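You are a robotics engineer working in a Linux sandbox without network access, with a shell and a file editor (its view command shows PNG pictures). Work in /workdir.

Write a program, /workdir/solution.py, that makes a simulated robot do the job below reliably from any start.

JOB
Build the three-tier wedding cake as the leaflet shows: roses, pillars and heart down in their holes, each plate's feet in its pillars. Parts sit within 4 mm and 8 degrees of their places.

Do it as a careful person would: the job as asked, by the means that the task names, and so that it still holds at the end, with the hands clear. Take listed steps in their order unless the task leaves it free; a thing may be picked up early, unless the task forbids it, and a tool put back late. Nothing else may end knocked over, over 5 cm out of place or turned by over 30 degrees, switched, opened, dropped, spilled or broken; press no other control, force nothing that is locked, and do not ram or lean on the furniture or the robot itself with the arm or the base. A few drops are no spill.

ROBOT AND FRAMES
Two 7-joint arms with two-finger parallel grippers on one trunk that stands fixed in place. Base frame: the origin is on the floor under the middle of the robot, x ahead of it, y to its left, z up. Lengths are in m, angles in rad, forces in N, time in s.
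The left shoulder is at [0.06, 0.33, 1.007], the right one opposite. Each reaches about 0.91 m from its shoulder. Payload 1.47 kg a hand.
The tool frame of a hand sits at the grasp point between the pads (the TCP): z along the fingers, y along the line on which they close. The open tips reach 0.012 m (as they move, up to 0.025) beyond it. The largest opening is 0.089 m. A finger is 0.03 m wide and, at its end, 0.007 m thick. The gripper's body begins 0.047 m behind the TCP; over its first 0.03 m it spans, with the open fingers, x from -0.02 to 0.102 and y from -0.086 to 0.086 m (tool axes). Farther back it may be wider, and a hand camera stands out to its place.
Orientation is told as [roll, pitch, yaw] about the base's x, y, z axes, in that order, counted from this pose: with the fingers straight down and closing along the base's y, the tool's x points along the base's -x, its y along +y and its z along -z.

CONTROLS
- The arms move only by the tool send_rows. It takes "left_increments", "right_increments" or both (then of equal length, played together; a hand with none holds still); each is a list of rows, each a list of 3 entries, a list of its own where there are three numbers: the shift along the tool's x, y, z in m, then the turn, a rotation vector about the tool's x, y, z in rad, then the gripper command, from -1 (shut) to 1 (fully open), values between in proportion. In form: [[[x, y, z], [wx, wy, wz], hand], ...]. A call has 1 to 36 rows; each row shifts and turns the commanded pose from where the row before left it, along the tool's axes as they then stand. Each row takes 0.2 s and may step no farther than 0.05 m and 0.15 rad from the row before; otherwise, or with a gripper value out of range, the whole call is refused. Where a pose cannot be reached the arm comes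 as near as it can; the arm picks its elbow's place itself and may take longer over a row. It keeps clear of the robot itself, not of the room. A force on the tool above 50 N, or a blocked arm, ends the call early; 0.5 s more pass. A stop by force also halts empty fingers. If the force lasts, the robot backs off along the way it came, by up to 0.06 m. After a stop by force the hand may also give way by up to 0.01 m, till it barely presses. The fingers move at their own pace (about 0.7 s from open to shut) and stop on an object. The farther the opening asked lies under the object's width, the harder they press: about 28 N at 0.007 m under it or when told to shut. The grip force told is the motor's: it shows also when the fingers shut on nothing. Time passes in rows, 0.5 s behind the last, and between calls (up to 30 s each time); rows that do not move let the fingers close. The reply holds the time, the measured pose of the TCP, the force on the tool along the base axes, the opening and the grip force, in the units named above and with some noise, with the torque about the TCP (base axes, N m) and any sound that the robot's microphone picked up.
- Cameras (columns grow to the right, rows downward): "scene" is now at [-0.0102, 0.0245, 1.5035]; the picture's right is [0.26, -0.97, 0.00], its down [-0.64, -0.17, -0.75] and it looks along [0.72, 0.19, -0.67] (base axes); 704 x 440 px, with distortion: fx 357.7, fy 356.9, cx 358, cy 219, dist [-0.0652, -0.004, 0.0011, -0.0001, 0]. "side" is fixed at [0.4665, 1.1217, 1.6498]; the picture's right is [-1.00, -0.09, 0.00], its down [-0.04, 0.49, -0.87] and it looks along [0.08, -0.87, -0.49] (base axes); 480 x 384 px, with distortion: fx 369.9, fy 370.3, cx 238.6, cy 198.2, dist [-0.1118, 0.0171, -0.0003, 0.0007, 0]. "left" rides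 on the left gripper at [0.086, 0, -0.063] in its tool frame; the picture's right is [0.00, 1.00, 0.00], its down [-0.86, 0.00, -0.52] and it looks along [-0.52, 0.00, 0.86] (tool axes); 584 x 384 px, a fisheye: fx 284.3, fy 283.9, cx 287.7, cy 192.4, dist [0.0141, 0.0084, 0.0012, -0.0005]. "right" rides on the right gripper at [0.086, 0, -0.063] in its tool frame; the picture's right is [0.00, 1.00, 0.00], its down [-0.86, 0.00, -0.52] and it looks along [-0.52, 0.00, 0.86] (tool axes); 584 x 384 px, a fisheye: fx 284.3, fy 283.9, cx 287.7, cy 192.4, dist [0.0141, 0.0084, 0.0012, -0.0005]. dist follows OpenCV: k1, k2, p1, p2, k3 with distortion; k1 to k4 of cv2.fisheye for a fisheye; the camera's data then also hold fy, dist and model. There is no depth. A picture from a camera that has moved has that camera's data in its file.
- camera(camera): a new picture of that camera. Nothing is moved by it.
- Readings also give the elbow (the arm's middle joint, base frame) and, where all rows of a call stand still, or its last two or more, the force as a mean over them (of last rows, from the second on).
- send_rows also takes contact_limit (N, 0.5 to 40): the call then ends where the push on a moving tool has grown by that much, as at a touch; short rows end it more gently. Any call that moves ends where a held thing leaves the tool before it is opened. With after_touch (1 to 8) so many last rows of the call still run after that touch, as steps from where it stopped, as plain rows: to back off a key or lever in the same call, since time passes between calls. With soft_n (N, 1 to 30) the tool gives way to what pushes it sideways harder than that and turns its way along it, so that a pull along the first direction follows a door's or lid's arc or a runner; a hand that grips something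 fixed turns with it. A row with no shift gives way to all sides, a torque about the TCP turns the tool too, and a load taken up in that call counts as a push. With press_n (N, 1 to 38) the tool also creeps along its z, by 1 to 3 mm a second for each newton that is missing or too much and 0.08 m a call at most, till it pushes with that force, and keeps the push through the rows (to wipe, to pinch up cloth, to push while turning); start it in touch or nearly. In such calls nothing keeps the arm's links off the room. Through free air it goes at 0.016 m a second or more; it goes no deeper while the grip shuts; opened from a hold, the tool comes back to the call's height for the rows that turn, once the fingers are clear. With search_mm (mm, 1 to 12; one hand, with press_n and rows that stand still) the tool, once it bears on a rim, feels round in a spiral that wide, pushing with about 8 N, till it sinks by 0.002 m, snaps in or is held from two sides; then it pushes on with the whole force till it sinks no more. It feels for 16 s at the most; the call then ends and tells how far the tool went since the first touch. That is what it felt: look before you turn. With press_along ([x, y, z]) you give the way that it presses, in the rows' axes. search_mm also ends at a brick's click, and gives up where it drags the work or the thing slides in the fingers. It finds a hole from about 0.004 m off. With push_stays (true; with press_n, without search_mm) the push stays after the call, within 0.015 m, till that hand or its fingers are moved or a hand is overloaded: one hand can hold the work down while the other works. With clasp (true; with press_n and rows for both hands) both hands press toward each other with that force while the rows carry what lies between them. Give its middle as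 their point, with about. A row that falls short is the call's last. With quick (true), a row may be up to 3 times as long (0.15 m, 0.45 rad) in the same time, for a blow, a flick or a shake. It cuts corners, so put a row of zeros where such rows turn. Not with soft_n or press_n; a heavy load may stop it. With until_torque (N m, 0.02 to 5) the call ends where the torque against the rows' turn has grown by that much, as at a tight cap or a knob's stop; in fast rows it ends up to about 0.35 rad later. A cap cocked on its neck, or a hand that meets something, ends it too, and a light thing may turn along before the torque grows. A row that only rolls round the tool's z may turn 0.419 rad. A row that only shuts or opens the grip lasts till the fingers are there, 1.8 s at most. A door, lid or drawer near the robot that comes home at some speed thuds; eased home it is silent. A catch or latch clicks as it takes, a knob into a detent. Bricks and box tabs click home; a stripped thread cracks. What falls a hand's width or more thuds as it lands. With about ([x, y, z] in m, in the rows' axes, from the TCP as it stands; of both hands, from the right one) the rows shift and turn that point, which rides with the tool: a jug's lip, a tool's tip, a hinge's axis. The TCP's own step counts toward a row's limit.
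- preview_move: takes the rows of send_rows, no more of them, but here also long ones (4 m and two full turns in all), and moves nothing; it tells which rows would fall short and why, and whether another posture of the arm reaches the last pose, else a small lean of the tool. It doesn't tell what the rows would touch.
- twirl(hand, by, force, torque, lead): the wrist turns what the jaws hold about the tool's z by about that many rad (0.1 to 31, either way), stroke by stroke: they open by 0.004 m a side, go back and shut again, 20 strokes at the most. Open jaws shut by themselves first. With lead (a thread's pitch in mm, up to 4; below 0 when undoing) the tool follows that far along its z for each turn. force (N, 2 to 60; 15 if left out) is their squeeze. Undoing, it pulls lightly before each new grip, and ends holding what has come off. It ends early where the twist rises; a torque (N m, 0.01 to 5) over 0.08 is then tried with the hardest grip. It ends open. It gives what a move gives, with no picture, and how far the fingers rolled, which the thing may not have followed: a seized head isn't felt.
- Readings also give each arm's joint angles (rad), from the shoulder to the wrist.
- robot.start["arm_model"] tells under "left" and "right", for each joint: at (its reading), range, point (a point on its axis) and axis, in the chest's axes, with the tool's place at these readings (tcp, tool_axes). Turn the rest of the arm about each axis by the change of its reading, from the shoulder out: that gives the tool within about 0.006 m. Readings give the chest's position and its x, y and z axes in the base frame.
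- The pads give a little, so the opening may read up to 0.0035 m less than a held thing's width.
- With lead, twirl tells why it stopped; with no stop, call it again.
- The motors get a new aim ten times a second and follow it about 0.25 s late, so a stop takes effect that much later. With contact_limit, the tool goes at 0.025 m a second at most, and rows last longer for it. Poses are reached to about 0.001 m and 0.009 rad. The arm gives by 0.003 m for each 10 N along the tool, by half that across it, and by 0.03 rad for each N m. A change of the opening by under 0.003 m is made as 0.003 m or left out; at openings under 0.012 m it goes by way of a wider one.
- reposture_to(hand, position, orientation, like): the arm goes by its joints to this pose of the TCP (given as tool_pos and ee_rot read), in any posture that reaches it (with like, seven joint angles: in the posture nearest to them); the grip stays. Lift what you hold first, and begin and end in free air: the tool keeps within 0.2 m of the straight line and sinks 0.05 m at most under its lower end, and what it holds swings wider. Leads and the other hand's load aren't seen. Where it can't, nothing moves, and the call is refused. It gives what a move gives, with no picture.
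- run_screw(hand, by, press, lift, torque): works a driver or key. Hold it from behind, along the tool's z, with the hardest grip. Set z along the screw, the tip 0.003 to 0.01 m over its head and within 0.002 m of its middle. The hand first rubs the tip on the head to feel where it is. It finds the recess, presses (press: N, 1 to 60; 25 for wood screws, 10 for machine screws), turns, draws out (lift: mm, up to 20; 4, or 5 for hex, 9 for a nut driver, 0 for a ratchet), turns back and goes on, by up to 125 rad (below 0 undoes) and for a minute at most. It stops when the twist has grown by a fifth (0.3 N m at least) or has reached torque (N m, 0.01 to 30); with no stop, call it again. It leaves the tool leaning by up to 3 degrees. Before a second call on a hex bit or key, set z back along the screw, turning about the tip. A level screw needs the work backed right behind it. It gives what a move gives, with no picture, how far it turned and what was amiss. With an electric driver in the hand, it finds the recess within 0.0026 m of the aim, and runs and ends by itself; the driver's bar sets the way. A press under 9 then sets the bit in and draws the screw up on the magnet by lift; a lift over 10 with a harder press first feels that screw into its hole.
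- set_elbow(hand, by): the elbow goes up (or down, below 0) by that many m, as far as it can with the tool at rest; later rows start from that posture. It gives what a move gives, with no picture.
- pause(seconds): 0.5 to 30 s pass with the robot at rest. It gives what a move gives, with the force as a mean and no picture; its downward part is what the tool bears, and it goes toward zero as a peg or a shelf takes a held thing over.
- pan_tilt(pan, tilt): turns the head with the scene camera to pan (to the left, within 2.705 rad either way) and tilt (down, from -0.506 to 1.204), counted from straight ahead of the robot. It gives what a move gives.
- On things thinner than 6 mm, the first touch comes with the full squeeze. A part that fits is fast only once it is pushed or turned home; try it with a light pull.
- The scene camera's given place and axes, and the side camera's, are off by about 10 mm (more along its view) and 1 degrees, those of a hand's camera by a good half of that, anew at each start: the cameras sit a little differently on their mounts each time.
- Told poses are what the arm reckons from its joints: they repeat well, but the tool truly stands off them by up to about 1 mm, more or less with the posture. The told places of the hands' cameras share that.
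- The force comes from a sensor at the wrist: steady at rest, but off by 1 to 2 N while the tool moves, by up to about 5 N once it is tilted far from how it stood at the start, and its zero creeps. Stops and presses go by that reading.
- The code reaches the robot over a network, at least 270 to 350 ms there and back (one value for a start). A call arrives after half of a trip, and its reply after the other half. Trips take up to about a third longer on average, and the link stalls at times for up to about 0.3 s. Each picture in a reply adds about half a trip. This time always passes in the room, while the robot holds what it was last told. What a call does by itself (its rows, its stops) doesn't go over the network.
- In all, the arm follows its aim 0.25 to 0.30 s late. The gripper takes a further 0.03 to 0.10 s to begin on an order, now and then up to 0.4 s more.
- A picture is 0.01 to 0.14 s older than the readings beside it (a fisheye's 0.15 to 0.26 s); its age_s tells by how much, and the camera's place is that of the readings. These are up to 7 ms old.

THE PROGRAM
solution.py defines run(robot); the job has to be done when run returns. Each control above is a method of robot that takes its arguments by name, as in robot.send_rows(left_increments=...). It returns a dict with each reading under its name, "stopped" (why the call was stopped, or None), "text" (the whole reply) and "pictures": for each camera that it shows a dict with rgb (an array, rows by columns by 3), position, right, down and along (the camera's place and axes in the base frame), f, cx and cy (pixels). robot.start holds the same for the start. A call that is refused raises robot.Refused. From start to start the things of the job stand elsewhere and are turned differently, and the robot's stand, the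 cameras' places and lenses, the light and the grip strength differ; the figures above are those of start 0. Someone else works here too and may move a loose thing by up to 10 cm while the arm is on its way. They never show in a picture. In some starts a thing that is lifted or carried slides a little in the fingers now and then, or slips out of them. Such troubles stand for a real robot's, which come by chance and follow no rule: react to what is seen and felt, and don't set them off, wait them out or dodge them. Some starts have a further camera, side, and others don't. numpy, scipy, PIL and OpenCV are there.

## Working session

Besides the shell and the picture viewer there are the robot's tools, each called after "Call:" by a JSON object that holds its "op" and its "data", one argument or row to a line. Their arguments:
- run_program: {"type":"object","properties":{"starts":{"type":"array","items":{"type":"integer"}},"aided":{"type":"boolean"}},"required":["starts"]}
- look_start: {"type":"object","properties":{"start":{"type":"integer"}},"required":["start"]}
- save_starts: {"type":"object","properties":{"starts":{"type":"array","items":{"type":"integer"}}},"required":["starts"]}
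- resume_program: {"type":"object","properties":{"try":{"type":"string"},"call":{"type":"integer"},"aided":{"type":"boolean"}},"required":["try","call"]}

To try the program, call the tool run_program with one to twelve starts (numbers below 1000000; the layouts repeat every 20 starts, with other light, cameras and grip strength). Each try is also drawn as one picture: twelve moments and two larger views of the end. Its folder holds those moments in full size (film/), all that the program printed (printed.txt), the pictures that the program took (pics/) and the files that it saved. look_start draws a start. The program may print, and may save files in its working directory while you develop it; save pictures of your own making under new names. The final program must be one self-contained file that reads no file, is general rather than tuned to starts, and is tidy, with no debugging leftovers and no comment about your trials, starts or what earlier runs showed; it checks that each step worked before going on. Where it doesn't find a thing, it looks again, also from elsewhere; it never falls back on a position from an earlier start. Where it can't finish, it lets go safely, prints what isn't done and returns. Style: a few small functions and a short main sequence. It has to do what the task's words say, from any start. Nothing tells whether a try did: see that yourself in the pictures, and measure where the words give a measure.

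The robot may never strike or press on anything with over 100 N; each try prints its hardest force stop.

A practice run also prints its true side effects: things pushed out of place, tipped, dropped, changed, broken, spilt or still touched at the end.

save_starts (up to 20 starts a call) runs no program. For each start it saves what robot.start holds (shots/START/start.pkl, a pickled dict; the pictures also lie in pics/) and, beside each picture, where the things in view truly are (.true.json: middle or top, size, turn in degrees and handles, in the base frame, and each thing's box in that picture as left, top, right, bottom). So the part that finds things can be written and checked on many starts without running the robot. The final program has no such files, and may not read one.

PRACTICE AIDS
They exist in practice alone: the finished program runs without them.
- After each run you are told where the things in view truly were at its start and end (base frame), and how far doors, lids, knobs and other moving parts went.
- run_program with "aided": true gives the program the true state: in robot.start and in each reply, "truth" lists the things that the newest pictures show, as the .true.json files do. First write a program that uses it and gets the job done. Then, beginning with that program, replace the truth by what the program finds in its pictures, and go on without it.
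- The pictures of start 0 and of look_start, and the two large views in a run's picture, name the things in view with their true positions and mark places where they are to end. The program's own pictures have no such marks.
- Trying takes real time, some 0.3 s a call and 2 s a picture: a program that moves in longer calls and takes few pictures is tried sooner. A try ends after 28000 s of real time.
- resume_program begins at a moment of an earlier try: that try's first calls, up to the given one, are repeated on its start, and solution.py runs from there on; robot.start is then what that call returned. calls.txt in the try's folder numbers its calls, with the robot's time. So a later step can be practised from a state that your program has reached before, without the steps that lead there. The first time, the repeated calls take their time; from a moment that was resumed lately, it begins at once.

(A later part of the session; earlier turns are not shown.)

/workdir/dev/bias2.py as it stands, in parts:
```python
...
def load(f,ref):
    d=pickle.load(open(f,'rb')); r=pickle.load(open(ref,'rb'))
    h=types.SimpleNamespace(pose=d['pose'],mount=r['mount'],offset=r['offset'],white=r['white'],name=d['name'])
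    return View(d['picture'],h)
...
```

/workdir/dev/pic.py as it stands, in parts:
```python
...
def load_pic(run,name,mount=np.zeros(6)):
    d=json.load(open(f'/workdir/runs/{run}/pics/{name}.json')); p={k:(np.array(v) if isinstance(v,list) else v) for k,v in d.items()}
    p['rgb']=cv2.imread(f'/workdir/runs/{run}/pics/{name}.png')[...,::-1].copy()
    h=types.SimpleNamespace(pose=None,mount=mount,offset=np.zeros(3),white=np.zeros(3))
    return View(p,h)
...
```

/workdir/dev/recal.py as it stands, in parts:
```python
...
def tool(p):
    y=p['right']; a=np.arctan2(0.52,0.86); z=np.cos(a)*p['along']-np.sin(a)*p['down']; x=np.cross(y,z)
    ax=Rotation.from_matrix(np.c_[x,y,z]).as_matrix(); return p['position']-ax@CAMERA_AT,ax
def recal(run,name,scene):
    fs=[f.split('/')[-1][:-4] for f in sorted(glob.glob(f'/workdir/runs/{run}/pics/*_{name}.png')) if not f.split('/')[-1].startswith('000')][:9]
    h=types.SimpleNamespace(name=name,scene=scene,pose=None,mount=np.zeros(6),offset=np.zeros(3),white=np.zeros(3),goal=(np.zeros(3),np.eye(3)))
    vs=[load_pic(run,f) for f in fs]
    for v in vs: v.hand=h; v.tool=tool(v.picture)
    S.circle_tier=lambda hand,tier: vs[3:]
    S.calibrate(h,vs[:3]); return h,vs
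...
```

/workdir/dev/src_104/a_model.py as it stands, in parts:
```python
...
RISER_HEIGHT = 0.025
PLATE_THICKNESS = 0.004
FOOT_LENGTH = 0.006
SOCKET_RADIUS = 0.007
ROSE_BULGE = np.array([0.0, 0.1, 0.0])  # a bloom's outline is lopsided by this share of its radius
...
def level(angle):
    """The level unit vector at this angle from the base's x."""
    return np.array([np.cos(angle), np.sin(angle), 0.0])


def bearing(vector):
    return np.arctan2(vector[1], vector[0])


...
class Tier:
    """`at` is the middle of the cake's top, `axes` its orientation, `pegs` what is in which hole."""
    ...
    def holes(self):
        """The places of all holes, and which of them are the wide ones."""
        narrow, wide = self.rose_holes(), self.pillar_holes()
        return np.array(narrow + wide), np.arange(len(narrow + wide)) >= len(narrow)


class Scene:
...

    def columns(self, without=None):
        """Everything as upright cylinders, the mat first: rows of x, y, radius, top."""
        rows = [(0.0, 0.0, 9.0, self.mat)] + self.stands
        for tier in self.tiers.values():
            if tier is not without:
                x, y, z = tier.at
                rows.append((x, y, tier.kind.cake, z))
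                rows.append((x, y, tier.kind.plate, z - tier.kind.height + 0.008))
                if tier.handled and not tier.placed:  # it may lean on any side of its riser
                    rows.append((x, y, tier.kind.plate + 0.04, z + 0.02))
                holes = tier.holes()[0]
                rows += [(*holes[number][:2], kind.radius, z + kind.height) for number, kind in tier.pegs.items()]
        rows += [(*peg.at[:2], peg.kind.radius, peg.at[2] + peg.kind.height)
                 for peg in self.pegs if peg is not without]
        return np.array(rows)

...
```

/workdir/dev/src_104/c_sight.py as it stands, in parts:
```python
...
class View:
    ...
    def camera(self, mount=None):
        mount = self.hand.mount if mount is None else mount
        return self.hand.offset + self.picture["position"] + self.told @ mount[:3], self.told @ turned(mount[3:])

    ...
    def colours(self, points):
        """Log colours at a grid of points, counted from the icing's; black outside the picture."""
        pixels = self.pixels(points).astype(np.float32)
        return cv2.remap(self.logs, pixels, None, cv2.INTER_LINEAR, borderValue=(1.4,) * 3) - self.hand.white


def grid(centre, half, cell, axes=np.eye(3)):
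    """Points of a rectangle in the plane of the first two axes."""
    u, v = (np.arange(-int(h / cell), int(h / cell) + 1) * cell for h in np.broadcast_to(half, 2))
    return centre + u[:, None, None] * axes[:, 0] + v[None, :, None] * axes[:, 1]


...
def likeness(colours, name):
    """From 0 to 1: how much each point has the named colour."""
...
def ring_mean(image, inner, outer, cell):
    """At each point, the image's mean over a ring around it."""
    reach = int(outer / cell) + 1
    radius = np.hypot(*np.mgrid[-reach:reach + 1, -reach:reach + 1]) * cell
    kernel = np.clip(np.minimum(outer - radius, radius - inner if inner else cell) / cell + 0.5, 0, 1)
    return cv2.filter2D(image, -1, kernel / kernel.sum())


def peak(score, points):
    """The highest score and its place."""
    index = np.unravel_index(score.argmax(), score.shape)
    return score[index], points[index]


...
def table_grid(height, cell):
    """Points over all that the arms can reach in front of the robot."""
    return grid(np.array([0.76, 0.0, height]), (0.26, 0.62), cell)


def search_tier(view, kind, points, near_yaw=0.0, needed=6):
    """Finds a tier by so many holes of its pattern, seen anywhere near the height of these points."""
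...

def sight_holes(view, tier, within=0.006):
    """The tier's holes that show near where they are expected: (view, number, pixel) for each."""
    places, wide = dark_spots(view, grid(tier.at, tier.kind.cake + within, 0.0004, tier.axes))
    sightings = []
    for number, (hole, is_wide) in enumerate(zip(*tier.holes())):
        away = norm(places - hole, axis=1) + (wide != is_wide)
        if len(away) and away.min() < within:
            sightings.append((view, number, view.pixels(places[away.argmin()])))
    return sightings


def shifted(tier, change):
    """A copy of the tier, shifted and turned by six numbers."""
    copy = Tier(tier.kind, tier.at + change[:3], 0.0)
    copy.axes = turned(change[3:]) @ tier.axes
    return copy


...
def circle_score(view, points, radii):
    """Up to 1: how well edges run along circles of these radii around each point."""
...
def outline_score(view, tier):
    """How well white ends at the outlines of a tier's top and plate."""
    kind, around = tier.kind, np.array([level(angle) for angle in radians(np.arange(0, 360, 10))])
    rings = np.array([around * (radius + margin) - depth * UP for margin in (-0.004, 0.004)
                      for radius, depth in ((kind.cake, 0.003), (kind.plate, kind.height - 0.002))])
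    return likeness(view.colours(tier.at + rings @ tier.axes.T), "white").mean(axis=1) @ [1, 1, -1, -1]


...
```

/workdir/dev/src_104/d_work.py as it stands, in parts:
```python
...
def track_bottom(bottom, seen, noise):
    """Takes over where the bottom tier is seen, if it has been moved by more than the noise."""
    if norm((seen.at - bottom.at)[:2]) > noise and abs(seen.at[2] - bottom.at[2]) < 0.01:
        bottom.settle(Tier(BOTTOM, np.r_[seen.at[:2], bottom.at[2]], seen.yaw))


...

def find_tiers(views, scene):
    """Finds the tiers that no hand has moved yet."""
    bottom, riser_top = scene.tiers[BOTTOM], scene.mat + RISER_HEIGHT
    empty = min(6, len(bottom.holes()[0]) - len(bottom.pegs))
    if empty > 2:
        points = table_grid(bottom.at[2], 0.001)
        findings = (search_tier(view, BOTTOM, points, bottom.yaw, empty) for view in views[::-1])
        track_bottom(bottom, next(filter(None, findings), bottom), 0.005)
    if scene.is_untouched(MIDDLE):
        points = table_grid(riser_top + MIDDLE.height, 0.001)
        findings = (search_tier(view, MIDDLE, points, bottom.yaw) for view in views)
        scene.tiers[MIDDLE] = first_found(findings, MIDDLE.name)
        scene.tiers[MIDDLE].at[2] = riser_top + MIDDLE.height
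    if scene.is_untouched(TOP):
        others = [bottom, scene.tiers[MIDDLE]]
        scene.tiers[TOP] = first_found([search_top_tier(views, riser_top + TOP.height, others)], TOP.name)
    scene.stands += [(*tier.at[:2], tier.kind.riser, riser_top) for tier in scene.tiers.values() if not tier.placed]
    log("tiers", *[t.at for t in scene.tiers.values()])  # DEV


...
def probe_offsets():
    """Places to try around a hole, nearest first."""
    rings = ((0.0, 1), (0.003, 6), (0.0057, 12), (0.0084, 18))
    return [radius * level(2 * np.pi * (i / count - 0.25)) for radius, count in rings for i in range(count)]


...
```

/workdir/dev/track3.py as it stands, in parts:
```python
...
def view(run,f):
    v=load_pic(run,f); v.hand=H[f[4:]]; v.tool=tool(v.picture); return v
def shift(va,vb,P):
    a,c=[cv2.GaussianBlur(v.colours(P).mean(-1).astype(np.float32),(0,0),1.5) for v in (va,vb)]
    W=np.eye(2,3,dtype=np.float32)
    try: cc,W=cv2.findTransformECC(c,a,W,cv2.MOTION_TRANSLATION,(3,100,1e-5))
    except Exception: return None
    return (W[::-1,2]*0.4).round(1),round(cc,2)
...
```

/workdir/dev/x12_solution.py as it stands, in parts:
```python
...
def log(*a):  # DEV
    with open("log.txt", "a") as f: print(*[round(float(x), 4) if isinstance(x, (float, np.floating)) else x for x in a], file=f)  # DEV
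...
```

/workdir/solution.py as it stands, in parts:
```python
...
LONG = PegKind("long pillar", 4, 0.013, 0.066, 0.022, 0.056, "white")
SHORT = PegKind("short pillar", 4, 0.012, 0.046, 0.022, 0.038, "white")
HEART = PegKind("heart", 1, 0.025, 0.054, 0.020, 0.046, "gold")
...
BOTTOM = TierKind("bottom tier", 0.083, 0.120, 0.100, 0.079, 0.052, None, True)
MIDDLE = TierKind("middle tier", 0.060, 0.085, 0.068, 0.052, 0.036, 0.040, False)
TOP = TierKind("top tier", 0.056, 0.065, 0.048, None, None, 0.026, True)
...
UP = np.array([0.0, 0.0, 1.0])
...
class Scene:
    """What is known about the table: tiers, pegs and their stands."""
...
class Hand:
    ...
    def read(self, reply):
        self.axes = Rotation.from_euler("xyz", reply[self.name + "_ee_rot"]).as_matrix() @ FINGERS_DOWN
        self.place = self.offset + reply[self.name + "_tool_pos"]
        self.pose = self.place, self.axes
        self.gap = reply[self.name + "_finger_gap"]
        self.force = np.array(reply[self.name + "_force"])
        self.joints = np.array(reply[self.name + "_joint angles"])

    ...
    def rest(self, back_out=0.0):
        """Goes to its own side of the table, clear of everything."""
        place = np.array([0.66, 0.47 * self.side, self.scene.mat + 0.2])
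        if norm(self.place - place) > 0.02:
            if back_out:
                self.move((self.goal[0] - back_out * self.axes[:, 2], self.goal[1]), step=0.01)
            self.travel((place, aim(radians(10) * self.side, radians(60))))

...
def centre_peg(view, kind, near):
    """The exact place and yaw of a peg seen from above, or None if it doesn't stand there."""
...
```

View /workdir/dev/m.png

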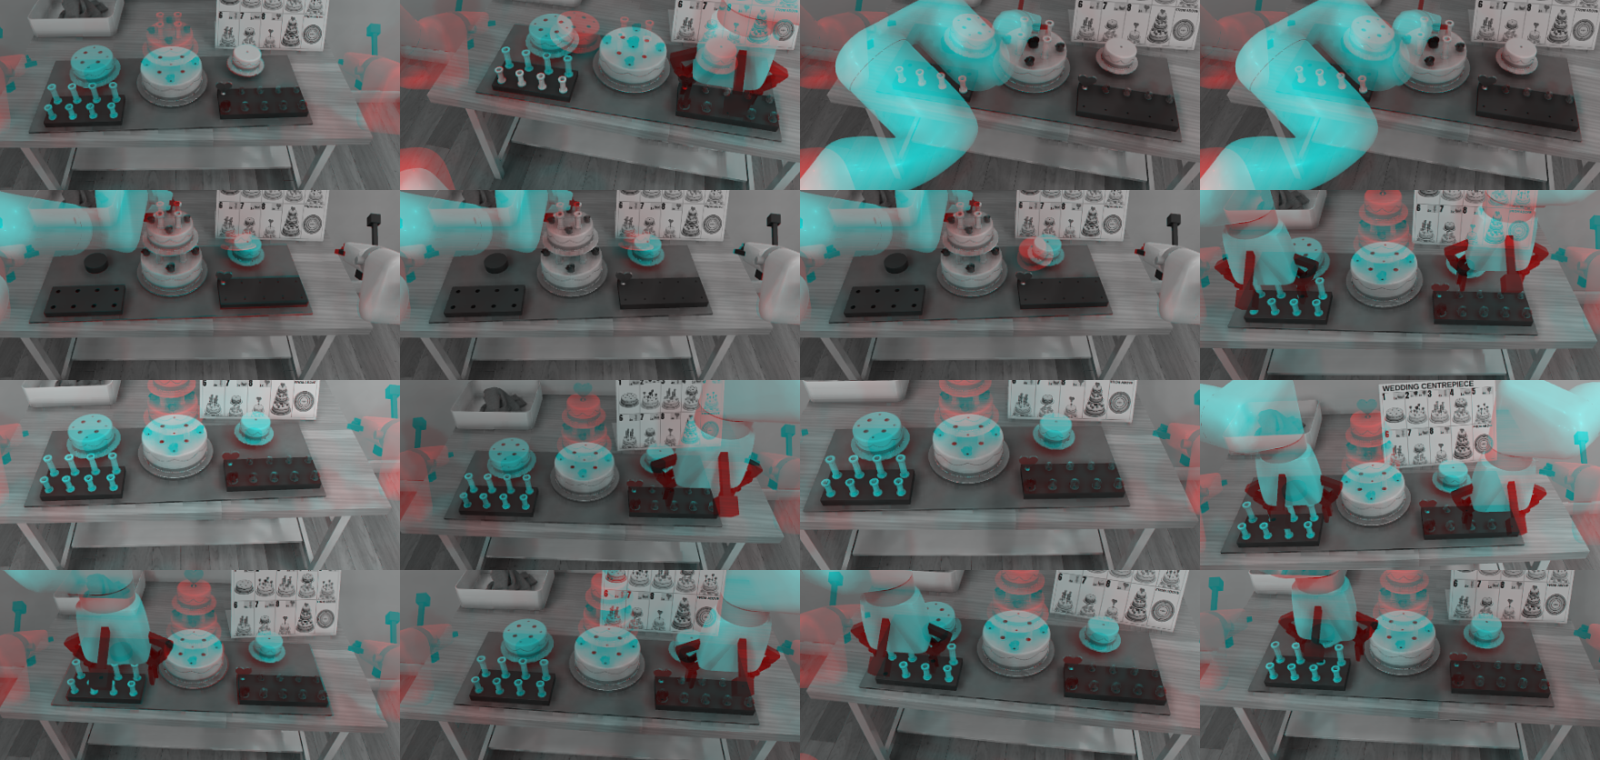

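```bash
cd /workdir && md5sum solution.py && cat > dev/matscan.py <<'E'
import sys; sys.path.insert(0,'/workdir/dev')
from recal import *
from multiprocessing import Pool
S.log=lambda *a:0
def job(run):
    try:
        if 'is built' not in open(f'/workdir/runs/{run}/printed.txt').read(): return None
        sc=Scene(); L,_=recal(run,'left',sc); R,_=recal(run,'right',sc); b=sc.tiers[BOTTOM]
        f=sorted(glob.glob(f'/workdir/runs/{run}/pics/*_right.png'))[-1].split('/')[-1][:-4]
        v=load_pic(run,f); v.hand=R; v.tool=tool(v.picture)
        at=b.at+(LONG.height+MIDDLE.height+SHORT.height+TOP.height)*UP
        p,y=centre_peg(v,HEART,at)
        return run,((p-at)[:2]*1e3).round(1)
    except Exception as e: return run,None
if __name__=='__main__':
    runs=[d.split('/')[-1] for d in sorted(glob.glob('/workdir/runs/*_start*')) if int(d.split('/')[-1][:3])>=50]
    r=[x for x in Pool(2).map(job,runs) if x]
    ok=[x for x in r if x[1] is not None]; m=np.median([x[1] for x in ok],axis=0)
    print(len(r),len(ok),'median',m,'not measured',[x[0] for x in r if x[1] is None])
    for run,o in sorted(ok,key=lambda x:-norm(x[1]-m))[:8]: print(run,o)
E
timeout 560 python dev/matscan.py
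```

```text
e8fc17a714abec9ec374113f0c7c9348  solution.py
93 90 median [ 0.7  -1.25] not measured ['056_start88883', '077_start186240', '095_start186240']
053_start72 [-3.2  4.8]
052_start70 [-2.6  1.6]
104_start463284 [-0.7 -5. ]
090_start49009 [0.6 2. ]
096_start186240 [-1.5  0.9]
060_start6125 [0.4 1.6]
070_start58321 [-0.9  1.1]
058_start4573 [-0.3 -3.6]
```

```bash
cd /workdir && sed -n '330,420p' src/c_sight.py; sed -n '1,85p' src/e_tier.py
```

```text
# ---------------------------------------------------------------- tiers

SLOWLY = dict(step=0.004, turn=0.04)
LIFT = 0.05  # how far a tier is lifted before it is carried
ARRIVAL = 0.045  # how far over its seat a tier is brought
HOVER = 0.012  # how far over its seat a tier is lined up
CREEP = 0.008  # how far a plate gives way as it is pinched
APPROACH = 0.027  # how far beside a rim the fingers come down

# Heading, steepness and bite of the ways to take a leaning tier's rim.
LIFTING_GRIPS = list(product(radians((32, 38, 44)), radians((4, 10, 16, 22)), (0.016,)))
DRAGGING_GRIPS = list(product(radians(range(-50, 71, 5)), radians(range(4, 47, 6)), (0.016, 0.012)))


class Rim:
    """The place on a standing tier's plate where a hand takes it, and the hand's poses there.

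    The riser is so low that the hand has to come in steeply, with the fingers passing beside the cake.
    """

    HEADING = radians(32)  # of the fingers, toward the middle of the table
    BITE = 0.027  # how far the lower finger's inner edge reaches past the rim

    def __init__(self, hand, tier, heading=HEADING, steep=radians(34), bite=BITE):
        self.kind, self.side, self.heading = tier.kind, hand.side, -hand.side * heading
        self.steep, self.bite, self.gap = steep, bite, max(0.016, 0.0085 + self.BITE * np.tan(steep))
        plate, cake = tier.kind.plate, tier.kind.cake + 0.0024
        reach = self.BITE * np.cos(steep) + self.gap * np.sin(steep)
        slant = np.arccos((plate ** 2 + reach ** 2 - cake ** 2) / (2 * plate * reach))
        self.inward = level(self.heading - self.side * slant)
        self.span = plate + tier.kind.riser - 0.003
        beside = level(self.heading - self.side * np.pi / 2)
        self.edge = tier.at - tier.kind.height * UP + (self.span - plate) * self.inward + 0.002 * beside
        self.lean = self.slide = self.push = self.swing = 0.0  # of the plate, and of the fingers on the plate

    def pose(self, tip=0.0, rise=0.0, gap=PLATE_THICKNESS, pitch=0.0):
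        """The lower finger under the rim, with the plate tipped over the riser's far edge."""
        tipped = turned(np.cross(UP, self.inward) * tip)
        rim = self.edge - (self.span - self.slide - self.push) * tipped @ self.inward + rise * UP
        axes = tipped @ aim(self.heading - self.side * self.swing, np.pi / 2 - pitch, -self.side * np.pi / 2)
        return rim - axes @ [-FINGER_HALF_WIDTH, -self.side * gap / 2, tip_length(gap) - self.bite], axes

    def around(self):
        """The open fingers over and under the rim, as the plate rests now."""
        return self.pose(self.lean, -0.0025 if self.lean else -0.0015, self.gap, self.steep)


def watch(hand, target):
    """Takes up a pose that shows a tier's top at this place."""
    hand.travel(facing(target, aim(hand.heading_to(target), radians(52)), 0.21, up=13))
    hand.set_gap(0.0)


def refine_tier(view, tier, within, freedom):
    """A tier's pose from its holes, which show at most so far from where this pose has them."""
    for within in (within, 0.004):
        sightings = sight_holes(view, tier, within)
        if not sightings:
            raise Trouble(f"the {tier.kind.name} is not where it should be")
        tier = fit_tier(tier, sightings, np.array(freedom))
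    log("measured", tier.kind.name, tier.at, np.degrees(turn_of(tier.axes)), len(sightings), abs(misfit(tier, sightings)).max())  # DEV
    return tier if tier.kind.pillars else spun(tier, garland_turn(view, tier))


def measure_tier(view, tier, loose=False):
    """A tier's pose from a view of it. Only a loose one may lean or stand at another height."""
    rough = search_tier(view, tier.kind, grid(tier.at, 0.11, 0.001), tier.yaw) if tier.kind.pillars else None
    if rough:
        tier = shifted(tier, np.r_[(rough.at - tier.at) * [1, 1, loose], 0, 0, rough.yaw - tier.yaw])
    rise, lean = (0.005, 0.05) if loose and rough else (0.0002, 1e-4)
    return refine_tier(view, tier, 0.007 if rough else 0.02, (0.01, 0.01, rise, lean, lean, 0.05))


def measure_sockets(view, below, pillar):
    """The middle of the four pillars' tops."""
    shifts = grid(pillar.height * UP, 0.026, 0.0003)
    score = np.mean([socket_score(view, pillar, hole + shifts) for hole in below.pillar_holes()], axis=0)
    value, shift = peak(score * (norm(shifts[..., :2], axis=-1) < 0.01), shifts)
    log("sockets", value, shift * 1e3)  # DEV
    if value < 0.35:
        raise Trouble(f"the {pillar.name}s are not where they should be")
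    return below.at + shift


def tilted(tier, middle, downhill, lean):
```

```bash
cd /workdir && cat > dev/plate.py <<'E'
import sys; sys.path.insert(0,'/workdir/dev')
from recal import *
from multiprocessing import Pool
S.log=lambda *a:0
def plate(views,mat):
    points, radius = table_grid(mat + PLATE_THICKNESS, 0.001), BOTTOM.plate
    white = np.mean([likeness(view.colours(points), "white") for view in views], axis=0)
    sc=ring_mean(white, radius - 0.008, radius, 0.001) - ring_mean(white, radius, radius + 0.008, 0.001)
    v,p=peak(sc,points)
    return v,p,(sc*(norm(points-p,axis=-1)>0.03)).max()
def job(run):
    out=[]
    try:
        sc=Scene(); H={}; V={}
        for n in('left','right'): H[n],V[n]=recal(run,n,sc)
    except Exception as e: return []
    b=sc.tiers[BOTTOM]
    sets=[('start',V['left'][:3]+V['right'][:3])]
    fs=[f.split('/')[-1][:-4] for f in sorted(glob.glob(f'/workdir/runs/{run}/pics/*.png'))]
    for i,f in enumerate(fs):
        if f.endswith('scene') and i>5 and [x[4:] for x in fs[i+1:i+7]]==['left']*3+['right']*3:
            vs=[load_pic(run,x) for x in fs[i+1:i+7]]
            for v,x in zip(vs,fs[i+1:i+7]): v.hand=H[x[4:]]
            sets.append((f,vs))
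    for name,vs in sets:
        v,p,second=plate(vs,sc.mat); out.append((run,name,v,second,*((p-b.at)[:2]*1e3)))
    return out
if __name__=='__main__':
    runs=[d.split('/')[-1] for r in sys.argv[1:] for d in sorted(glob.glob('/workdir/runs/%s_*'%r))]
    for o in sum(Pool(2).map(job,runs),[]): print('%-16s %-10s %.2f second %.2f off %5.1f %5.1f'%o)
E
time python dev/plate.py 104 106 096 097 095 088 077 076 075
```

```text
104_start19403   start      0.19 second 0.09 off   1.9  -2.9
104_start257890  start      0.14 second 0.10 off   2.0  -3.4
104_start310460  start      0.15 second 0.09 off   1.7  -4.3
104_start35807   start      0.18 second 0.10 off   2.7  -0.4
104_start43671   start      0.20 second 0.11 off   2.9  -0.0
104_start463284  start      0.18 second 0.09 off   2.2   0.1
104_start52181   start      0.15 second 0.09 off   1.9  -3.9
104_start604128  start      0.16 second 0.09 off   2.4  -0.6
104_start76545   start      0.19 second 0.10 off   2.4   2.2
104_start81249   start      0.19 second 0.09 off   2.3  -3.2
104_start847322  start      0.17 second 0.10 off   2.3  -0.3
104_start928166  start      0.21 second 0.09 off   2.3  -0.9
106_start35807   start      0.19 second 0.10 off   2.5  -0.2
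106_start463284  start      0.17 second 0.10 off   2.2  -0.8
106_start52181   start      0.15 second 0.10 off   1.9  -3.2
106_start52181   372_scene  0.13 second 0.10 off   1.9  -4.2
096_start186240  start      0.18 second 0.11 off   3.0  -1.2
096_start186240  318_scene  0.17 second 0.14 off   3.0  -3.2
096_start186240  586_scene  0.16 second 0.09 off   3.0  -2.2
096_start27342   start      0.18 second 0.10 off   2.5  -2.5
096_start27342   359_scene  0.12 second 0.12 off   2.5  -5.5
096_start27342   626_scene  0.15 second 0.11 off   2.5  -1.5
096_start27342   711_scene  0.17 second 0.08 off   2.5  -2.5
096_start27342   768_scene  0.15 second 0.11 off   3.5  -3.5
096_start27342   803_scene  0.17 second 0.07 off   1.5  -2.5
088_start186240  start      0.17 second 0.11 off   2.4  -2.3
088_start186240  294_scene  0.14 second 0.08 off   2.4  -3.3
088_start186240  339_scene  0.15 second 0.10 off   2.4  -3.3
088_start186240  382_scene  0.18 second 0.09 off   2.4  -0.3
088_start186240  424_scene  0.15 second 0.10 off   2.4  -2.3
088_start186240  466_scene  0.16 second 0.10 off   1.4  -2.3
088_start58321   start      0.19 second 0.09 off   2.7   0.2
088_start58321   304_scene  0.15 second 0.12 off   2.7   0.2
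088_start58321   583_scene  0.18 second 0.08 off   1.7  -2.8
076_start186240  start      0.18 second 0.11 off   2.0  -2.1
076_start186240  094_scene  0.17 second 0.11 off   2.0  -1.1
076_start186240  434_scene  0.16 second 0.10 off   2.0  -2.1
076_start186240  576_scene  0.15 second 0.08 off   2.0  -3.1
076_start27342   start      0.18 second 0.10 off   1.8  -2.4
076_start27342   097_scene  0.19 second 0.11 off   2.8  -2.4
076_start27342   437_scene  0.16 second 0.08 off   1.8  -2.4
076_start27342   579_scene  0.17 second 0.07 off   1.8  -1.4
real	0m45.892s
user	1m19.783s
sys	0m6.993s
```

```bash
cd /workdir && cat > dev/alias.py <<'E'
import sys; sys.path.insert(0,'/workdir/dev')
from recal import *
from multiprocessing import Pool
S.log=lambda *a:0
def job(run):
    sc=Scene(); H={}
    for n in('left','right'): H[n],_=recal(run,n,sc)
    b=sc.tiers[BOTTOM]
    m=Tier(MIDDLE,b.at+(LONG.height+MIDDLE.height)*UP,b.yaw); t=Tier(TOP,m.at+(SHORT.height+TOP.height)*UP,b.yaw)
    fs=[f.split('/')[-1][:-4] for f in sorted(glob.glob(f'/workdir/runs/{run}/pics/*t.png')) if '/000' not in f][18:]
    a=fs[1:27:3]; c=fs[len(fs)-3-6-24:][1:24:3]; out=[]
    for tier,l in ((b,a),(m,c),(t,fs[-2:-1])):
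        for f in l:
            v=load_pic(run,f); v.hand=H[f[4:]]
            if not sight_holes(v,tier): continue
            al=max(outline_score(v,shifted(tier,np.r_[r*level(k*np.pi/4),0,0,0])) for r in (0.037,0.055,0.075) for k in range(8))
            out.append((tier.kind.name,outline_score(v,tier),al,run,f))
    return out
if __name__=='__main__':
    runs=[d.split('/')[-1] for r in sys.argv[1:] for d in sorted(glob.glob('/workdir/runs/%s_*'%r))]
    o=sum(Pool(2).map(job,runs),[])
    for k in ('bottom tier','middle tier','top tier'):
        a=np.array([x[1:3] for x in o if x[0]==k])
        print(k,len(a),'true',np.percentile(a[:,0],[0,5,50,100]),'aliased',np.percentile(a[:,1],[0,50,95,100]),'margin',(a[:,0]-a[:,1]).min())
E
time python dev/alias.py 104
```

```text
bottom tier 108 true [0.46 0.49 0.65 0.92] aliased [0.1  0.19 0.27 0.38] margin 0.22835875675082207
middle tier 96 true [0.29 0.37 0.63 0.91] aliased [0.14 0.25 0.36 0.38] margin 0.012826979160308838
top tier 12 true [0.62 0.68 0.91 1.15] aliased [0.17 0.24 0.34 0.35] margin 0.3168787658214569
real	0m24.460s
user	0m45.569s
sys	0m1.982s
```

```bash
cd /workdir && python - <<'E'
s=open('dev/plate.py').read()
a=s.index('    white ='); b=s.index('    v,p=peak')
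s=s[:a]+'    sc=np.mean([circle_score(view, points, (radius - 0.001, radius)) for view in views], axis=0)\n'+s[b:]
open('dev/plate.py','w').write(s)
E
time python dev/plate.py 104 106 096 097 095 088 077 076 075 > /tmp/p.txt; cat /tmp/p.txt; ls runs/096_start27342/*.txt; grep -n -E 'TROUBLE|CHECKPOINT' runs/096_start27342/log.txt | cut -c1-100
```

```text
104_start19403   start      0.28 second 0.14 off   0.9  -3.9
104_start257890  start      0.29 second 0.15 off   1.0   2.6
104_start310460  start      0.27 second 0.15 off   1.7   3.7
104_start35807   start      0.31 second 0.14 off   0.7   2.6
104_start43671   start      0.29 second 0.15 off   2.9   2.0
104_start463284  start      0.30 second 0.15 off   1.2   3.1
104_start52181   start      0.29 second 0.16 off   0.9   3.1
104_start604128  start      0.27 second 0.15 off   1.4   4.4
104_start76545   start      0.29 second 0.15 off   0.4   4.2
104_start81249   start      0.26 second 0.14 off   4.3   1.8
104_start847322  start      0.27 second 0.15 off   1.3   3.7
104_start928166  start      0.29 second 0.14 off   0.3   4.1
106_start35807   start      0.31 second 0.14 off   2.5   1.8
106_start463284  start      0.29 second 0.15 off   1.2   4.2
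106_start52181   start      0.31 second 0.16 off   0.9   2.8
106_start52181   372_scene  0.31 second 0.14 off   3.9   0.8
096_start186240  start      0.27 second 0.14 off   2.0   3.8
096_start186240  318_scene  0.26 second 0.16 off   3.0   2.8
096_start186240  586_scene  0.27 second 0.13 off   2.0   3.8
096_start27342   start      0.28 second 0.14 off   1.5   3.5
096_start27342   359_scene  0.27 second 0.19 off   1.5   3.5
096_start27342   626_scene  0.27 second 0.14 off   1.5   3.5
096_start27342   711_scene  0.31 second 0.15 off   0.5   3.5
096_start27342   768_scene  0.28 second 0.13 off   1.5   3.5
096_start27342   803_scene  0.30 second 0.14 off   0.5   3.5
088_start186240  start      0.26 second 0.14 off   2.4   3.7
088_start186240  294_scene  0.26 second 0.12 off   2.4   3.7
088_start186240  339_scene  0.24 second 0.12 off   1.4   4.7
088_start186240  382_scene  0.29 second 0.14 off   1.4   3.7
088_start186240  424_scene  0.26 second 0.13 off   2.4   4.7
088_start186240  466_scene  0.27 second 0.13 off   1.4   2.7
088_start58321   start      0.27 second 0.14 off   0.7   4.2
088_start58321   304_scene  0.26 second 0.16 off   1.7   4.2
088_start58321   583_scene  0.26 second 0.15 off   0.7   3.2
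076_start186240  start      0.28 second 0.14 off   1.0   3.9
076_start186240  094_scene  0.29 second 0.13 off   1.0   3.9
076_start186240  434_scene  0.29 second 0.13 off   1.0   3.9
076_start186240  576_scene  0.32 second 0.16 off  -0.0   2.9
076_start27342   start      0.28 second 0.14 off   1.8   3.6
076_start27342   097_scene  0.29 second 0.14 off   1.8   3.6
076_start27342   437_scene  0.28 second 0.13 off   0.8   3.6
076_start27342   579_scene  0.31 second 0.14 off   0.8   3.6
runs/096_start27342/calls.txt
runs/096_start27342/log.txt
runs/096_start27342/printed.txt
215:CHECKPOINT pink rose 249.7
398:CHECKPOINT long pillar 452.8
460:TROUBLE practice: put back the middle tier
507:CHECKPOINT pink rose 594.7
508:CHECKPOINT long pillar 594.7
568:CHECKPOINT middle tier 672.4
669:CHECKPOINT yellow rose 803.5
768:CHECKPOINT short pillar 933.0
814:TROUBLE practice: put back the top tier
852:CHECKPOINT pink rose 1049.8
853:CHECKPOINT long pillar 1049.8
854:CHECKPOINT yellow rose 1049.8
855:CHECKPOINT short pillar 1049.8
915:TROUBLE the top tier is not where it should be
949:CHECKPOINT pink rose 1169.5
950:CHECKPOINT long pillar 1169.5
951:CHECKPOINT yellow rose 1169.5
952:CHECKPOINT short pillar 1169.5
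984:TROUBLE the top tier is not where it should be
1018:CHECKPOINT pink rose 1251.7
1019:CHECKPOINT long pillar 1251.7
1020:CHECKPOINT yellow rose 1251.7
1021:CHECKPOINT short pillar 1251.7
1027:TROUBLE the top tier is not where it should be
1061:CHECKPOINT pink rose 1299.8
1062:CHECKPOINT long pillar 1299.8
1063:CHECKPOINT yellow rose 1299.8
1064:CHECKPOINT short pillar 1299.8
1070:TROUBLE the top tier is not where it should be
real	0m59.380s
user	1m53.117s
sys	0m2.415s
```

```bash
cd /workdir && cat > dev/plate2.py <<'E'
import sys; sys.path.insert(0,'/workdir/dev')
from recal import *
S.log=lambda *a:0
from PIL import Image
ims=[]
for run in ('104_start19403','104_start81249'):
    sc=Scene(); V=[]
    for n in('left','right'): V+=recal(run,n,sc)[1][:3]
    b=sc.tiers[BOTTOM]
    for h in (0.0,0.002,0.004):
        P=grid(np.r_[b.at[:2],sc.mat+h],0.15,0.001); row=[]
        for r in np.arange(0.113,0.122,0.001):
            v,p=peak(np.mean([circle_score(x,P,(r,)) for x in V],axis=0),P); row.append('%.2f(%2.0f,%2.0f)'%(v,*((p-b.at)[:2]*1e3)))
        print(h,' '.join(row))
    P=grid(np.r_[b.at[:2],sc.mat+0.004],0.15,0.001)[::-1,::-1]
    ims.append(np.hstack([cv2.circle(np.clip(np.exp(x.colours(P))*200,0,255).astype(np.uint8),(150,150),120,(255,0,0),1) for x in V]))
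Image.fromarray(np.vstack(ims)).save('/workdir/dev/m.png')
E
python dev/plate2.py
```

```text
0.0 0.23(-4, 6) 0.23(-3, 6) 0.23(-2, 5) 0.23(-1, 5) 0.22( 0, 5) 0.22( 0,-7) 0.24( 7, 1) 0.24( 6, 1) 0.24( 3,-7)
0.002 0.24(-5, 7) 0.24(-4, 6) 0.24(-3, 6) 0.25(-2, 5) 0.24(-2,-5) 0.25( 0,-4) 0.26( 1,-5) 0.26( 2,-6) 0.27( 3,-6)
0.004 0.25(-5, 1) 0.25(-3, 0) 0.25(-2, 1) 0.25(-1, 0) 0.26(-2, 5) 0.27(-1,-4) 0.28( 1, 4) 0.28( 1,-4) 0.28( 2,-5)
0.0 0.22(-4, 7) 0.22(-3, 6) 0.22(-2, 6) 0.22(-1, 6) 0.22( 0, 9) 0.22(-2, 1) 0.23( 5, 1) 0.23( 6, 1) 0.24( 4,-1)
0.002 0.24(-5, 7) 0.24(-4, 7) 0.25(-3, 6) 0.24(-2, 6) 0.23(-1, 6) 0.24( 3, 3) 0.24( 4, 1) 0.25( 5, 1) 0.26( 1, 0)
0.004 0.25(-6, 7) 0.25(-5, 7) 0.25(-4, 6) 0.26(-3, 5) 0.25(-2, 5) 0.26( 0, 5) 0.27( 1, 4) 0.27( 2, 5) 0.28( 3, 6)
```

View /workdir/dev/m.png

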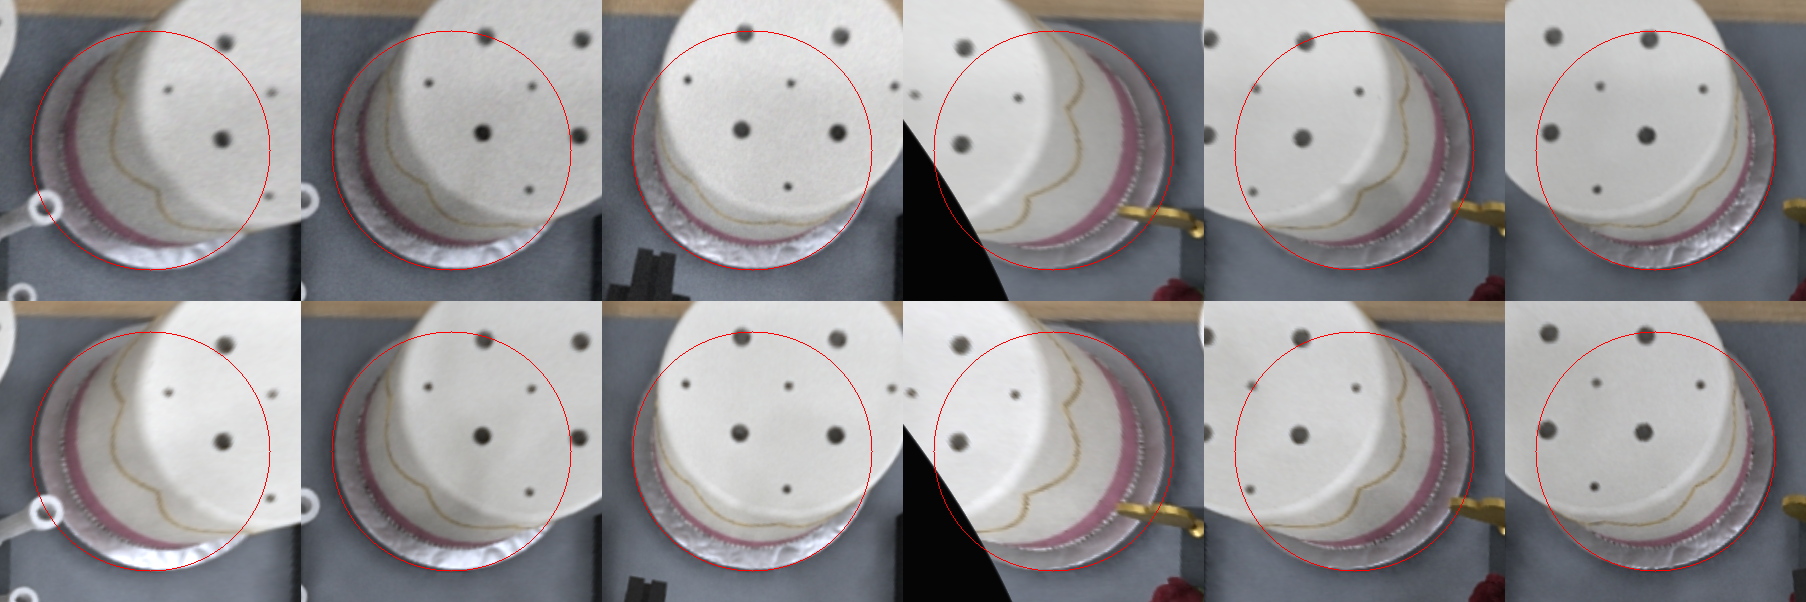

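```bash
cd /workdir && cat > dev/plate2.py <<'E'
import sys; sys.path.insert(0,'/workdir/dev')
from recal import *
S.log=lambda *a:0
for run in ('104_start19403','104_start81249'):
    sc=Scene(); V=[]
    for n in('left','right'): V+=recal(run,n,sc)[1][:3]
    b=sc.tiers[BOTTOM]
    hs=np.arange(0.004,0.034,0.002); row=[]
    for x in V:
        a=bearing(x.camera()[0]-b.at)+radians(np.arange(-30,31,2))
        P=np.r_[b.at[:2],sc.mat]+np.array([level(t) for t in a])[:,None]*0.1+hs[None,:,None]*UP
        c=x.colours(P); row.append(np.median(c[...,0]-c[...,1],axis=0))
    print(hs*1e3); print(np.array(row))
    for h in (0.014,0.016,0.018,0.020):
        P=table_grid(sc.mat+h,0.001); r=BOTTOM.cake
        im=np.mean([likeness(x.colours(P),'petal') for x in V],axis=0)
        s=ring_mean(im,r-0.003,r+0.003,0.001)-ring_mean(im,r-0.015,r+0.015,0.001)
        v,p=peak(s,P); print(h,round(float(v),3),round(float((s*(norm(P-p,axis=-1)>0.03)).max()),3),((p-b.at)[:2]*1e3).round(1))
E
python dev/plate2.py
```

```text
[ 4.  6.  8. 10. 12. 14. 16. 18. 20. 22. 24. 26. 28. 30. 32.]
[[ 0.06  0.06  0.06  0.05  0.05  0.05  0.09  0.18  0.28  0.34  0.35  0.34  0.28  0.19  0.09]
 [ 0.02  0.02  0.02  0.03  0.03  0.06  0.11  0.2   0.28  0.33  0.36  0.34  0.29  0.19  0.1 ]
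 [-0.   -0.    0.    0.01  0.02  0.05  0.11  0.17  0.24  0.28  0.31  0.3   0.25  0.18  0.11]
 [ 0.09  0.08  0.08  0.07  0.06  0.05  0.09  0.18  0.29  0.34  0.36  0.35  0.31  0.2   0.09]
 [ 0.06  0.06  0.05  0.04  0.04  0.04  0.09  0.19  0.29  0.34  0.36  0.35  0.31  0.21  0.1 ]
 [ 0.02  0.01  0.01  0.01  0.03  0.05  0.11  0.19  0.28  0.33  0.35  0.33  0.27  0.18  0.1 ]]
0.014 0.078 0.032 [4.9 6.1]
0.016 0.096 0.03 [4.9 2.1]
0.018 0.127 0.032 [3.9 1.1]
0.02 0.157 0.038 [2.9 0.1]
[ 4.  6.  8. 10. 12. 14. 16. 18. 20. 22. 24. 26. 28. 30. 32.]
[[0.08 0.08 0.08 0.07 0.07 0.06 0.07 0.13 0.24 0.33 0.36 0.36 0.34 0.27 0.16]
 [0.04 0.04 0.03 0.04 0.04 0.06 0.11 0.2  0.29 0.35 0.37 0.35 0.3  0.2  0.1 ]
 [0.   0.   0.01 0.02 0.04 0.08 0.14 0.21 0.28 0.32 0.33 0.31 0.26 0.18 0.11]
 [0.11 0.11 0.11 0.1  0.08 0.06 0.09 0.2  0.32 0.36 0.37 0.37 0.33 0.22 0.09]
 [0.1  0.1  0.09 0.08 0.07 0.06 0.08 0.18 0.3  0.36 0.38 0.38 0.35 0.24 0.12]
 [0.04 0.04 0.03 0.03 0.03 0.05 0.09 0.18 0.28 0.34 0.37 0.37 0.32 0.23 0.13]]
0.014 0.092 0.036 [4.3 6.8]
0.016 0.105 0.033 [4.3 3.8]
0.018 0.13 0.031 [3.3 1.8]
0.02 0.163 0.035 [2.3 0.8]
```

```bash
cd /workdir && python - <<'E'
import re
def sub(f,a,b):
    s=open(f).read(); assert s.count(a)==1,(f,a,s.count(a)); open(f,'w').write(s.replace(a,b))
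sub('src/a_model.py','PLATE_THICKNESS = 0.004\n','PLATE_THICKNESS = 0.004\nRIBBON_HEIGHT = 0.024\n')
sub('src/a_model.py','''    def columns(self, without=None):''','''    def slide(self, shift):
        """Takes over that the mat has been moved, with all that stands on it."""
        for tier in self.tiers.values():
            tier.at = tier.at + shift
        self.stands = [(x + shift[0], y + shift[1], radius, top) for x, y, radius, top in self.stands]
        if self.unconfirmed:
            hand, kind, hole, axes = self.unconfirmed
            self.unconfirmed = hand, kind, hole + shift, axes

    def columns(self, without=None):''')
sub('src/c_sight.py','''def sight_holes(view, tier, within=0.006):''','''def search_ribbon(views, mat):
    """The middle of the bottom tier's pink ribbon, which shows whatever stands on the tier, or None."""
    points, radius = table_grid(mat + RIBBON_HEIGHT, 0.001), BOTTOM.cake
    pink = np.mean([likeness(view.colours(points), "petal") for view in views], axis=0)
    band, around = (ring_mean(pink, radius - half, radius + half, 0.001) for half in (0.003, 0.015))
    value, place = peak(band - around, points)
    log("ribbon", value, place)  # DEV
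    return place if value > 0.07 else None


def sight_holes(view, tier, within=0.006):''')
sub('src/d_work.py','''def find_tiers(views, scene):
    """Finds the tiers that no hand has moved yet."""
    bottom, riser_top = scene.tiers[BOTTOM], scene.mat + RISER_HEIGHT
    empty = min(6, len(bottom.holes()[0]) - len(bottom.pegs))
    if empty > 2:
        points = table_grid(bottom.at[2], 0.001)
        findings = (search_tier(view, BOTTOM, points, bottom.yaw, empty) for view in views[::-1])
        track_bottom(bottom, next(filter(None, findings), bottom), 0.005)
''','''def find_cake(views, scene):
    """Follows the cake if it has been moved: by its ribbon and, while enough of them are empty, by its holes."""
    bottom, ribbon = scene.tiers[BOTTOM], search_ribbon(views, scene.mat)
    if ribbon is not None and norm((ribbon - bottom.at)[:2]) > 0.006:
        log("NOTE slide", (ribbon - bottom.at)[:2] * 1e3)  # DEV
        scene.slide((ribbon - bottom.at) * [1, 1, 0])
    empty = min(6, len(bottom.holes()[0]) - len(bottom.pegs))
    if empty > 2:
        points = table_grid(bottom.at[2], 0.001)
        findings = (search_tier(view, BOTTOM, points, bottom.yaw, empty) for view in views[::-1])
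        track_bottom(bottom, next(filter(None, findings), bottom), 0.005)


def find_tiers(views, scene):
    """Finds the tiers that no hand has moved yet."""
    bottom, riser_top = scene.tiers[BOTTOM], scene.mat + RISER_HEIGHT
''')
sub('src/d_work.py','''    find_tiers(views, scene)
    find_pegs''','''    find_cake(views, scene)
    find_tiers(views, scene)
    find_pegs''')
sub('src/d_work.py','''    """Places to try around a hole, nearest first."""
    rings = ((0.0, 1), (0.003, 6), (0.0057, 12), (0.0084, 18))
    return [radius * level(2 * np.pi * (i / count - 0.25)) for radius, count in rings for i in range(count)]
''','''    """Places to try around a hole: rings from the middle outward, and in between the gaps that they leave."""
    rings = ((0.0, 1, 0), (0.003, 6, 0), (0.0035, 6, 0.5), (0.0057, 12, 0), (0.0017, 6, 0.5), (0.0047, 12, 0.5),
             (0.0084, 18, 0), (0.007, 18, 0.5))
    return [radius * level(2 * np.pi * ((i + phase) / count - 0.25))
            for radius, count, phase in rings for i in range(count)]
''')
s=open('dev/plate.py').read()
a=s.index('    points, radius'); b=s.index('    v,p=peak')
s=s[:a]+'''    points, radius = table_grid(mat + 0.024, 0.001), BOTTOM.cake
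    pink = np.mean([likeness(view.colours(points), "petal") for view in views], axis=0)
    band, around = (ring_mean(pink, radius - half, radius + half, 0.001) for half in (0.003, 0.015))
    sc=band-around
'''+s[b:]
open('dev/plate.py','w').write(s.replace('%.2f second %.2f','%.3f second %.3f'))
E
time python dev/plate.py 104 106 096 088 076 090 070 063 061 060 > /tmp/p.txt; python - <<'E'
import numpy as np
L=[l.split() for l in open('/tmp/p.txt')]
for name,sel in (('start',[l for l in L if l[1]=='start']),('later',[l for l in L if l[1]!='start'])):
    a=np.array([[float(l[i]) for i in (2,4,6,7)] for l in sel]); print(name,len(a),'min',a.min(0),'median',np.median(a,0),'max',a.max(0))
E
```

```text
start 56 min [ 0.178  0.035 -0.6   -0.9  ] median [ 0.1935  0.041   0.     -0.1   ] max [0.206 0.044 0.5   0.7  ]
later 21 min [ 0.181  0.029 -0.5   -0.5  ] median [ 0.193  0.039  0.4   -0.3  ] max [0.207 0.053 1.    0.7  ]
real	1m49.547s
user	3m14.042s
sys	0m15.679s
```

```bash
cd /workdir && python - <<'E'
import numpy as np
def pts(rings): return np.array([[r*np.cos(2*np.pi*((i+p)/c-.25)),r*np.sin(2*np.pi*((i+p)/c-.25))] for r,c,p in rings for i in range(c)])
old=pts(((0,1,0),(3,6,0),(5.7,12,0),(8.4,18,0))); new=pts(((0,1,0),(3,6,0),(3.5,6,.5),(5.7,12,0),(1.7,6,.5),(4.7,12,.5),(8.4,18,0),(7,18,.5)))
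rng=np.random.default_rng(0)
for cap in (1.4,1.7,2.0):
  for name,P in (('old',old),('new',new)):
    o=[]
    for lo,hi in ((2,4),(4,6),(6,8.5)):
        r=rng.uniform(lo,hi,4000); a=rng.uniform(0,6.283,4000); H=np.c_[r*np.cos(a),r*np.sin(a)]
        d=np.linalg.norm(H[:,None]-P[None]-rng.normal(0,0.35,(4000,len(P),2)),axis=-1)
        o.append('%4.1f%%'%(100*(d.min(1)>cap).mean()))
    print(cap,name,len(P),o)
E
```

```text
1.4 old 37 ['22.8%', '26.6%', '28.7%']
1.4 new 79 [' 0.3%', ' 0.9%', ' 2.5%']
1.7 old 37 [' 6.4%', ' 8.2%', ' 8.0%']
1.7 new 79 [' 0.0%', ' 0.0%', ' 0.1%']
2.0 old 37 [' 0.7%', ' 0.8%', ' 0.8%']
2.0 new 79 [' 0.0%', ' 0.0%', ' 0.0%']
```

```bash
cd /workdir && sed -i 's/return place if value > 0.07 else None/return place if value > 0.1 else None/' src/c_sight.py && ./mk.sh final && cp solution.py dev/cand_g.py && cat >> solution.py <<'E'


ATTEMPTS = 12
_fill, _tier, _find = fill_holes, place_tier, find_cake
DONE, TABLE = set(), []
SHIFTS = [[(0, 40), (-25, -30), (0, -80), (20, 25), (-30, 45), (10, -35)],
          [(-40, -20), (0, 35), (-15, 20), (-10, -95), (0, -25), (-45, 30)],
          [(15, -25), (-8, -8), (-60, 40), (8, -9), (20, 90), (0, 12)]]
def mislead(hands, key):
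    if key in DONE: return
    if not TABLE:
        k = int(abs(hands[0].robot.start["left_tool_pos"][0]) * 1e4) % 3
        TABLE.extend(SHIFTS[k]); print("table", k)
    DONE.add(key)
    if len(DONE) > len(TABLE): return
    s = np.r_[TABLE[len(DONE) - 1], 0] / 1e3
    for h in hands: h.rest()
    sc = hands[0].scene; sc.slide(s)
    for p in sc.pegs: p.at = p.at + s
    print("after", key, "misled by", s[:2] * 1e3)
def fill_holes(hands, tier, kinds):
    _fill(hands, tier, kinds)
    if tier.kind is not TOP: mislead(hands, kinds[max(kinds)].name)
def place_tier(hands, tier, below, pillar):
    _tier(hands, tier, below, pillar); mislead(hands, tier.kind.name)
def find_cake(views, scene):
    was = scene.tiers[BOTTOM].at.copy(); _find(views, scene)
    print("   cake moved by", ((scene.tiers[BOTTOM].at - was)[:2] * 1e3).round(1), "now", (scene.tiers[BOTTOM].at * 1e3).round(1))
E
python -c "import solution" && python - <<'E'
import pickle
for s in range(20):
    d=pickle.load(open(f'/workdir/shots/{s}/start.pkl','rb')); print(s,int(abs(d['left_tool_pos'][0])*1e4)%3,end='; ')
E
```

```text
1456 solution.py
0 0; 1 1; 2 2; 3 2; 4 2; 5 1; 6 2; 7 2; 8 1; 9 0; 10 2; 11 2; 12 2; 13 2; 14 1; 15 0; 16 1; 17 2; 18 0; 19 2; 
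```

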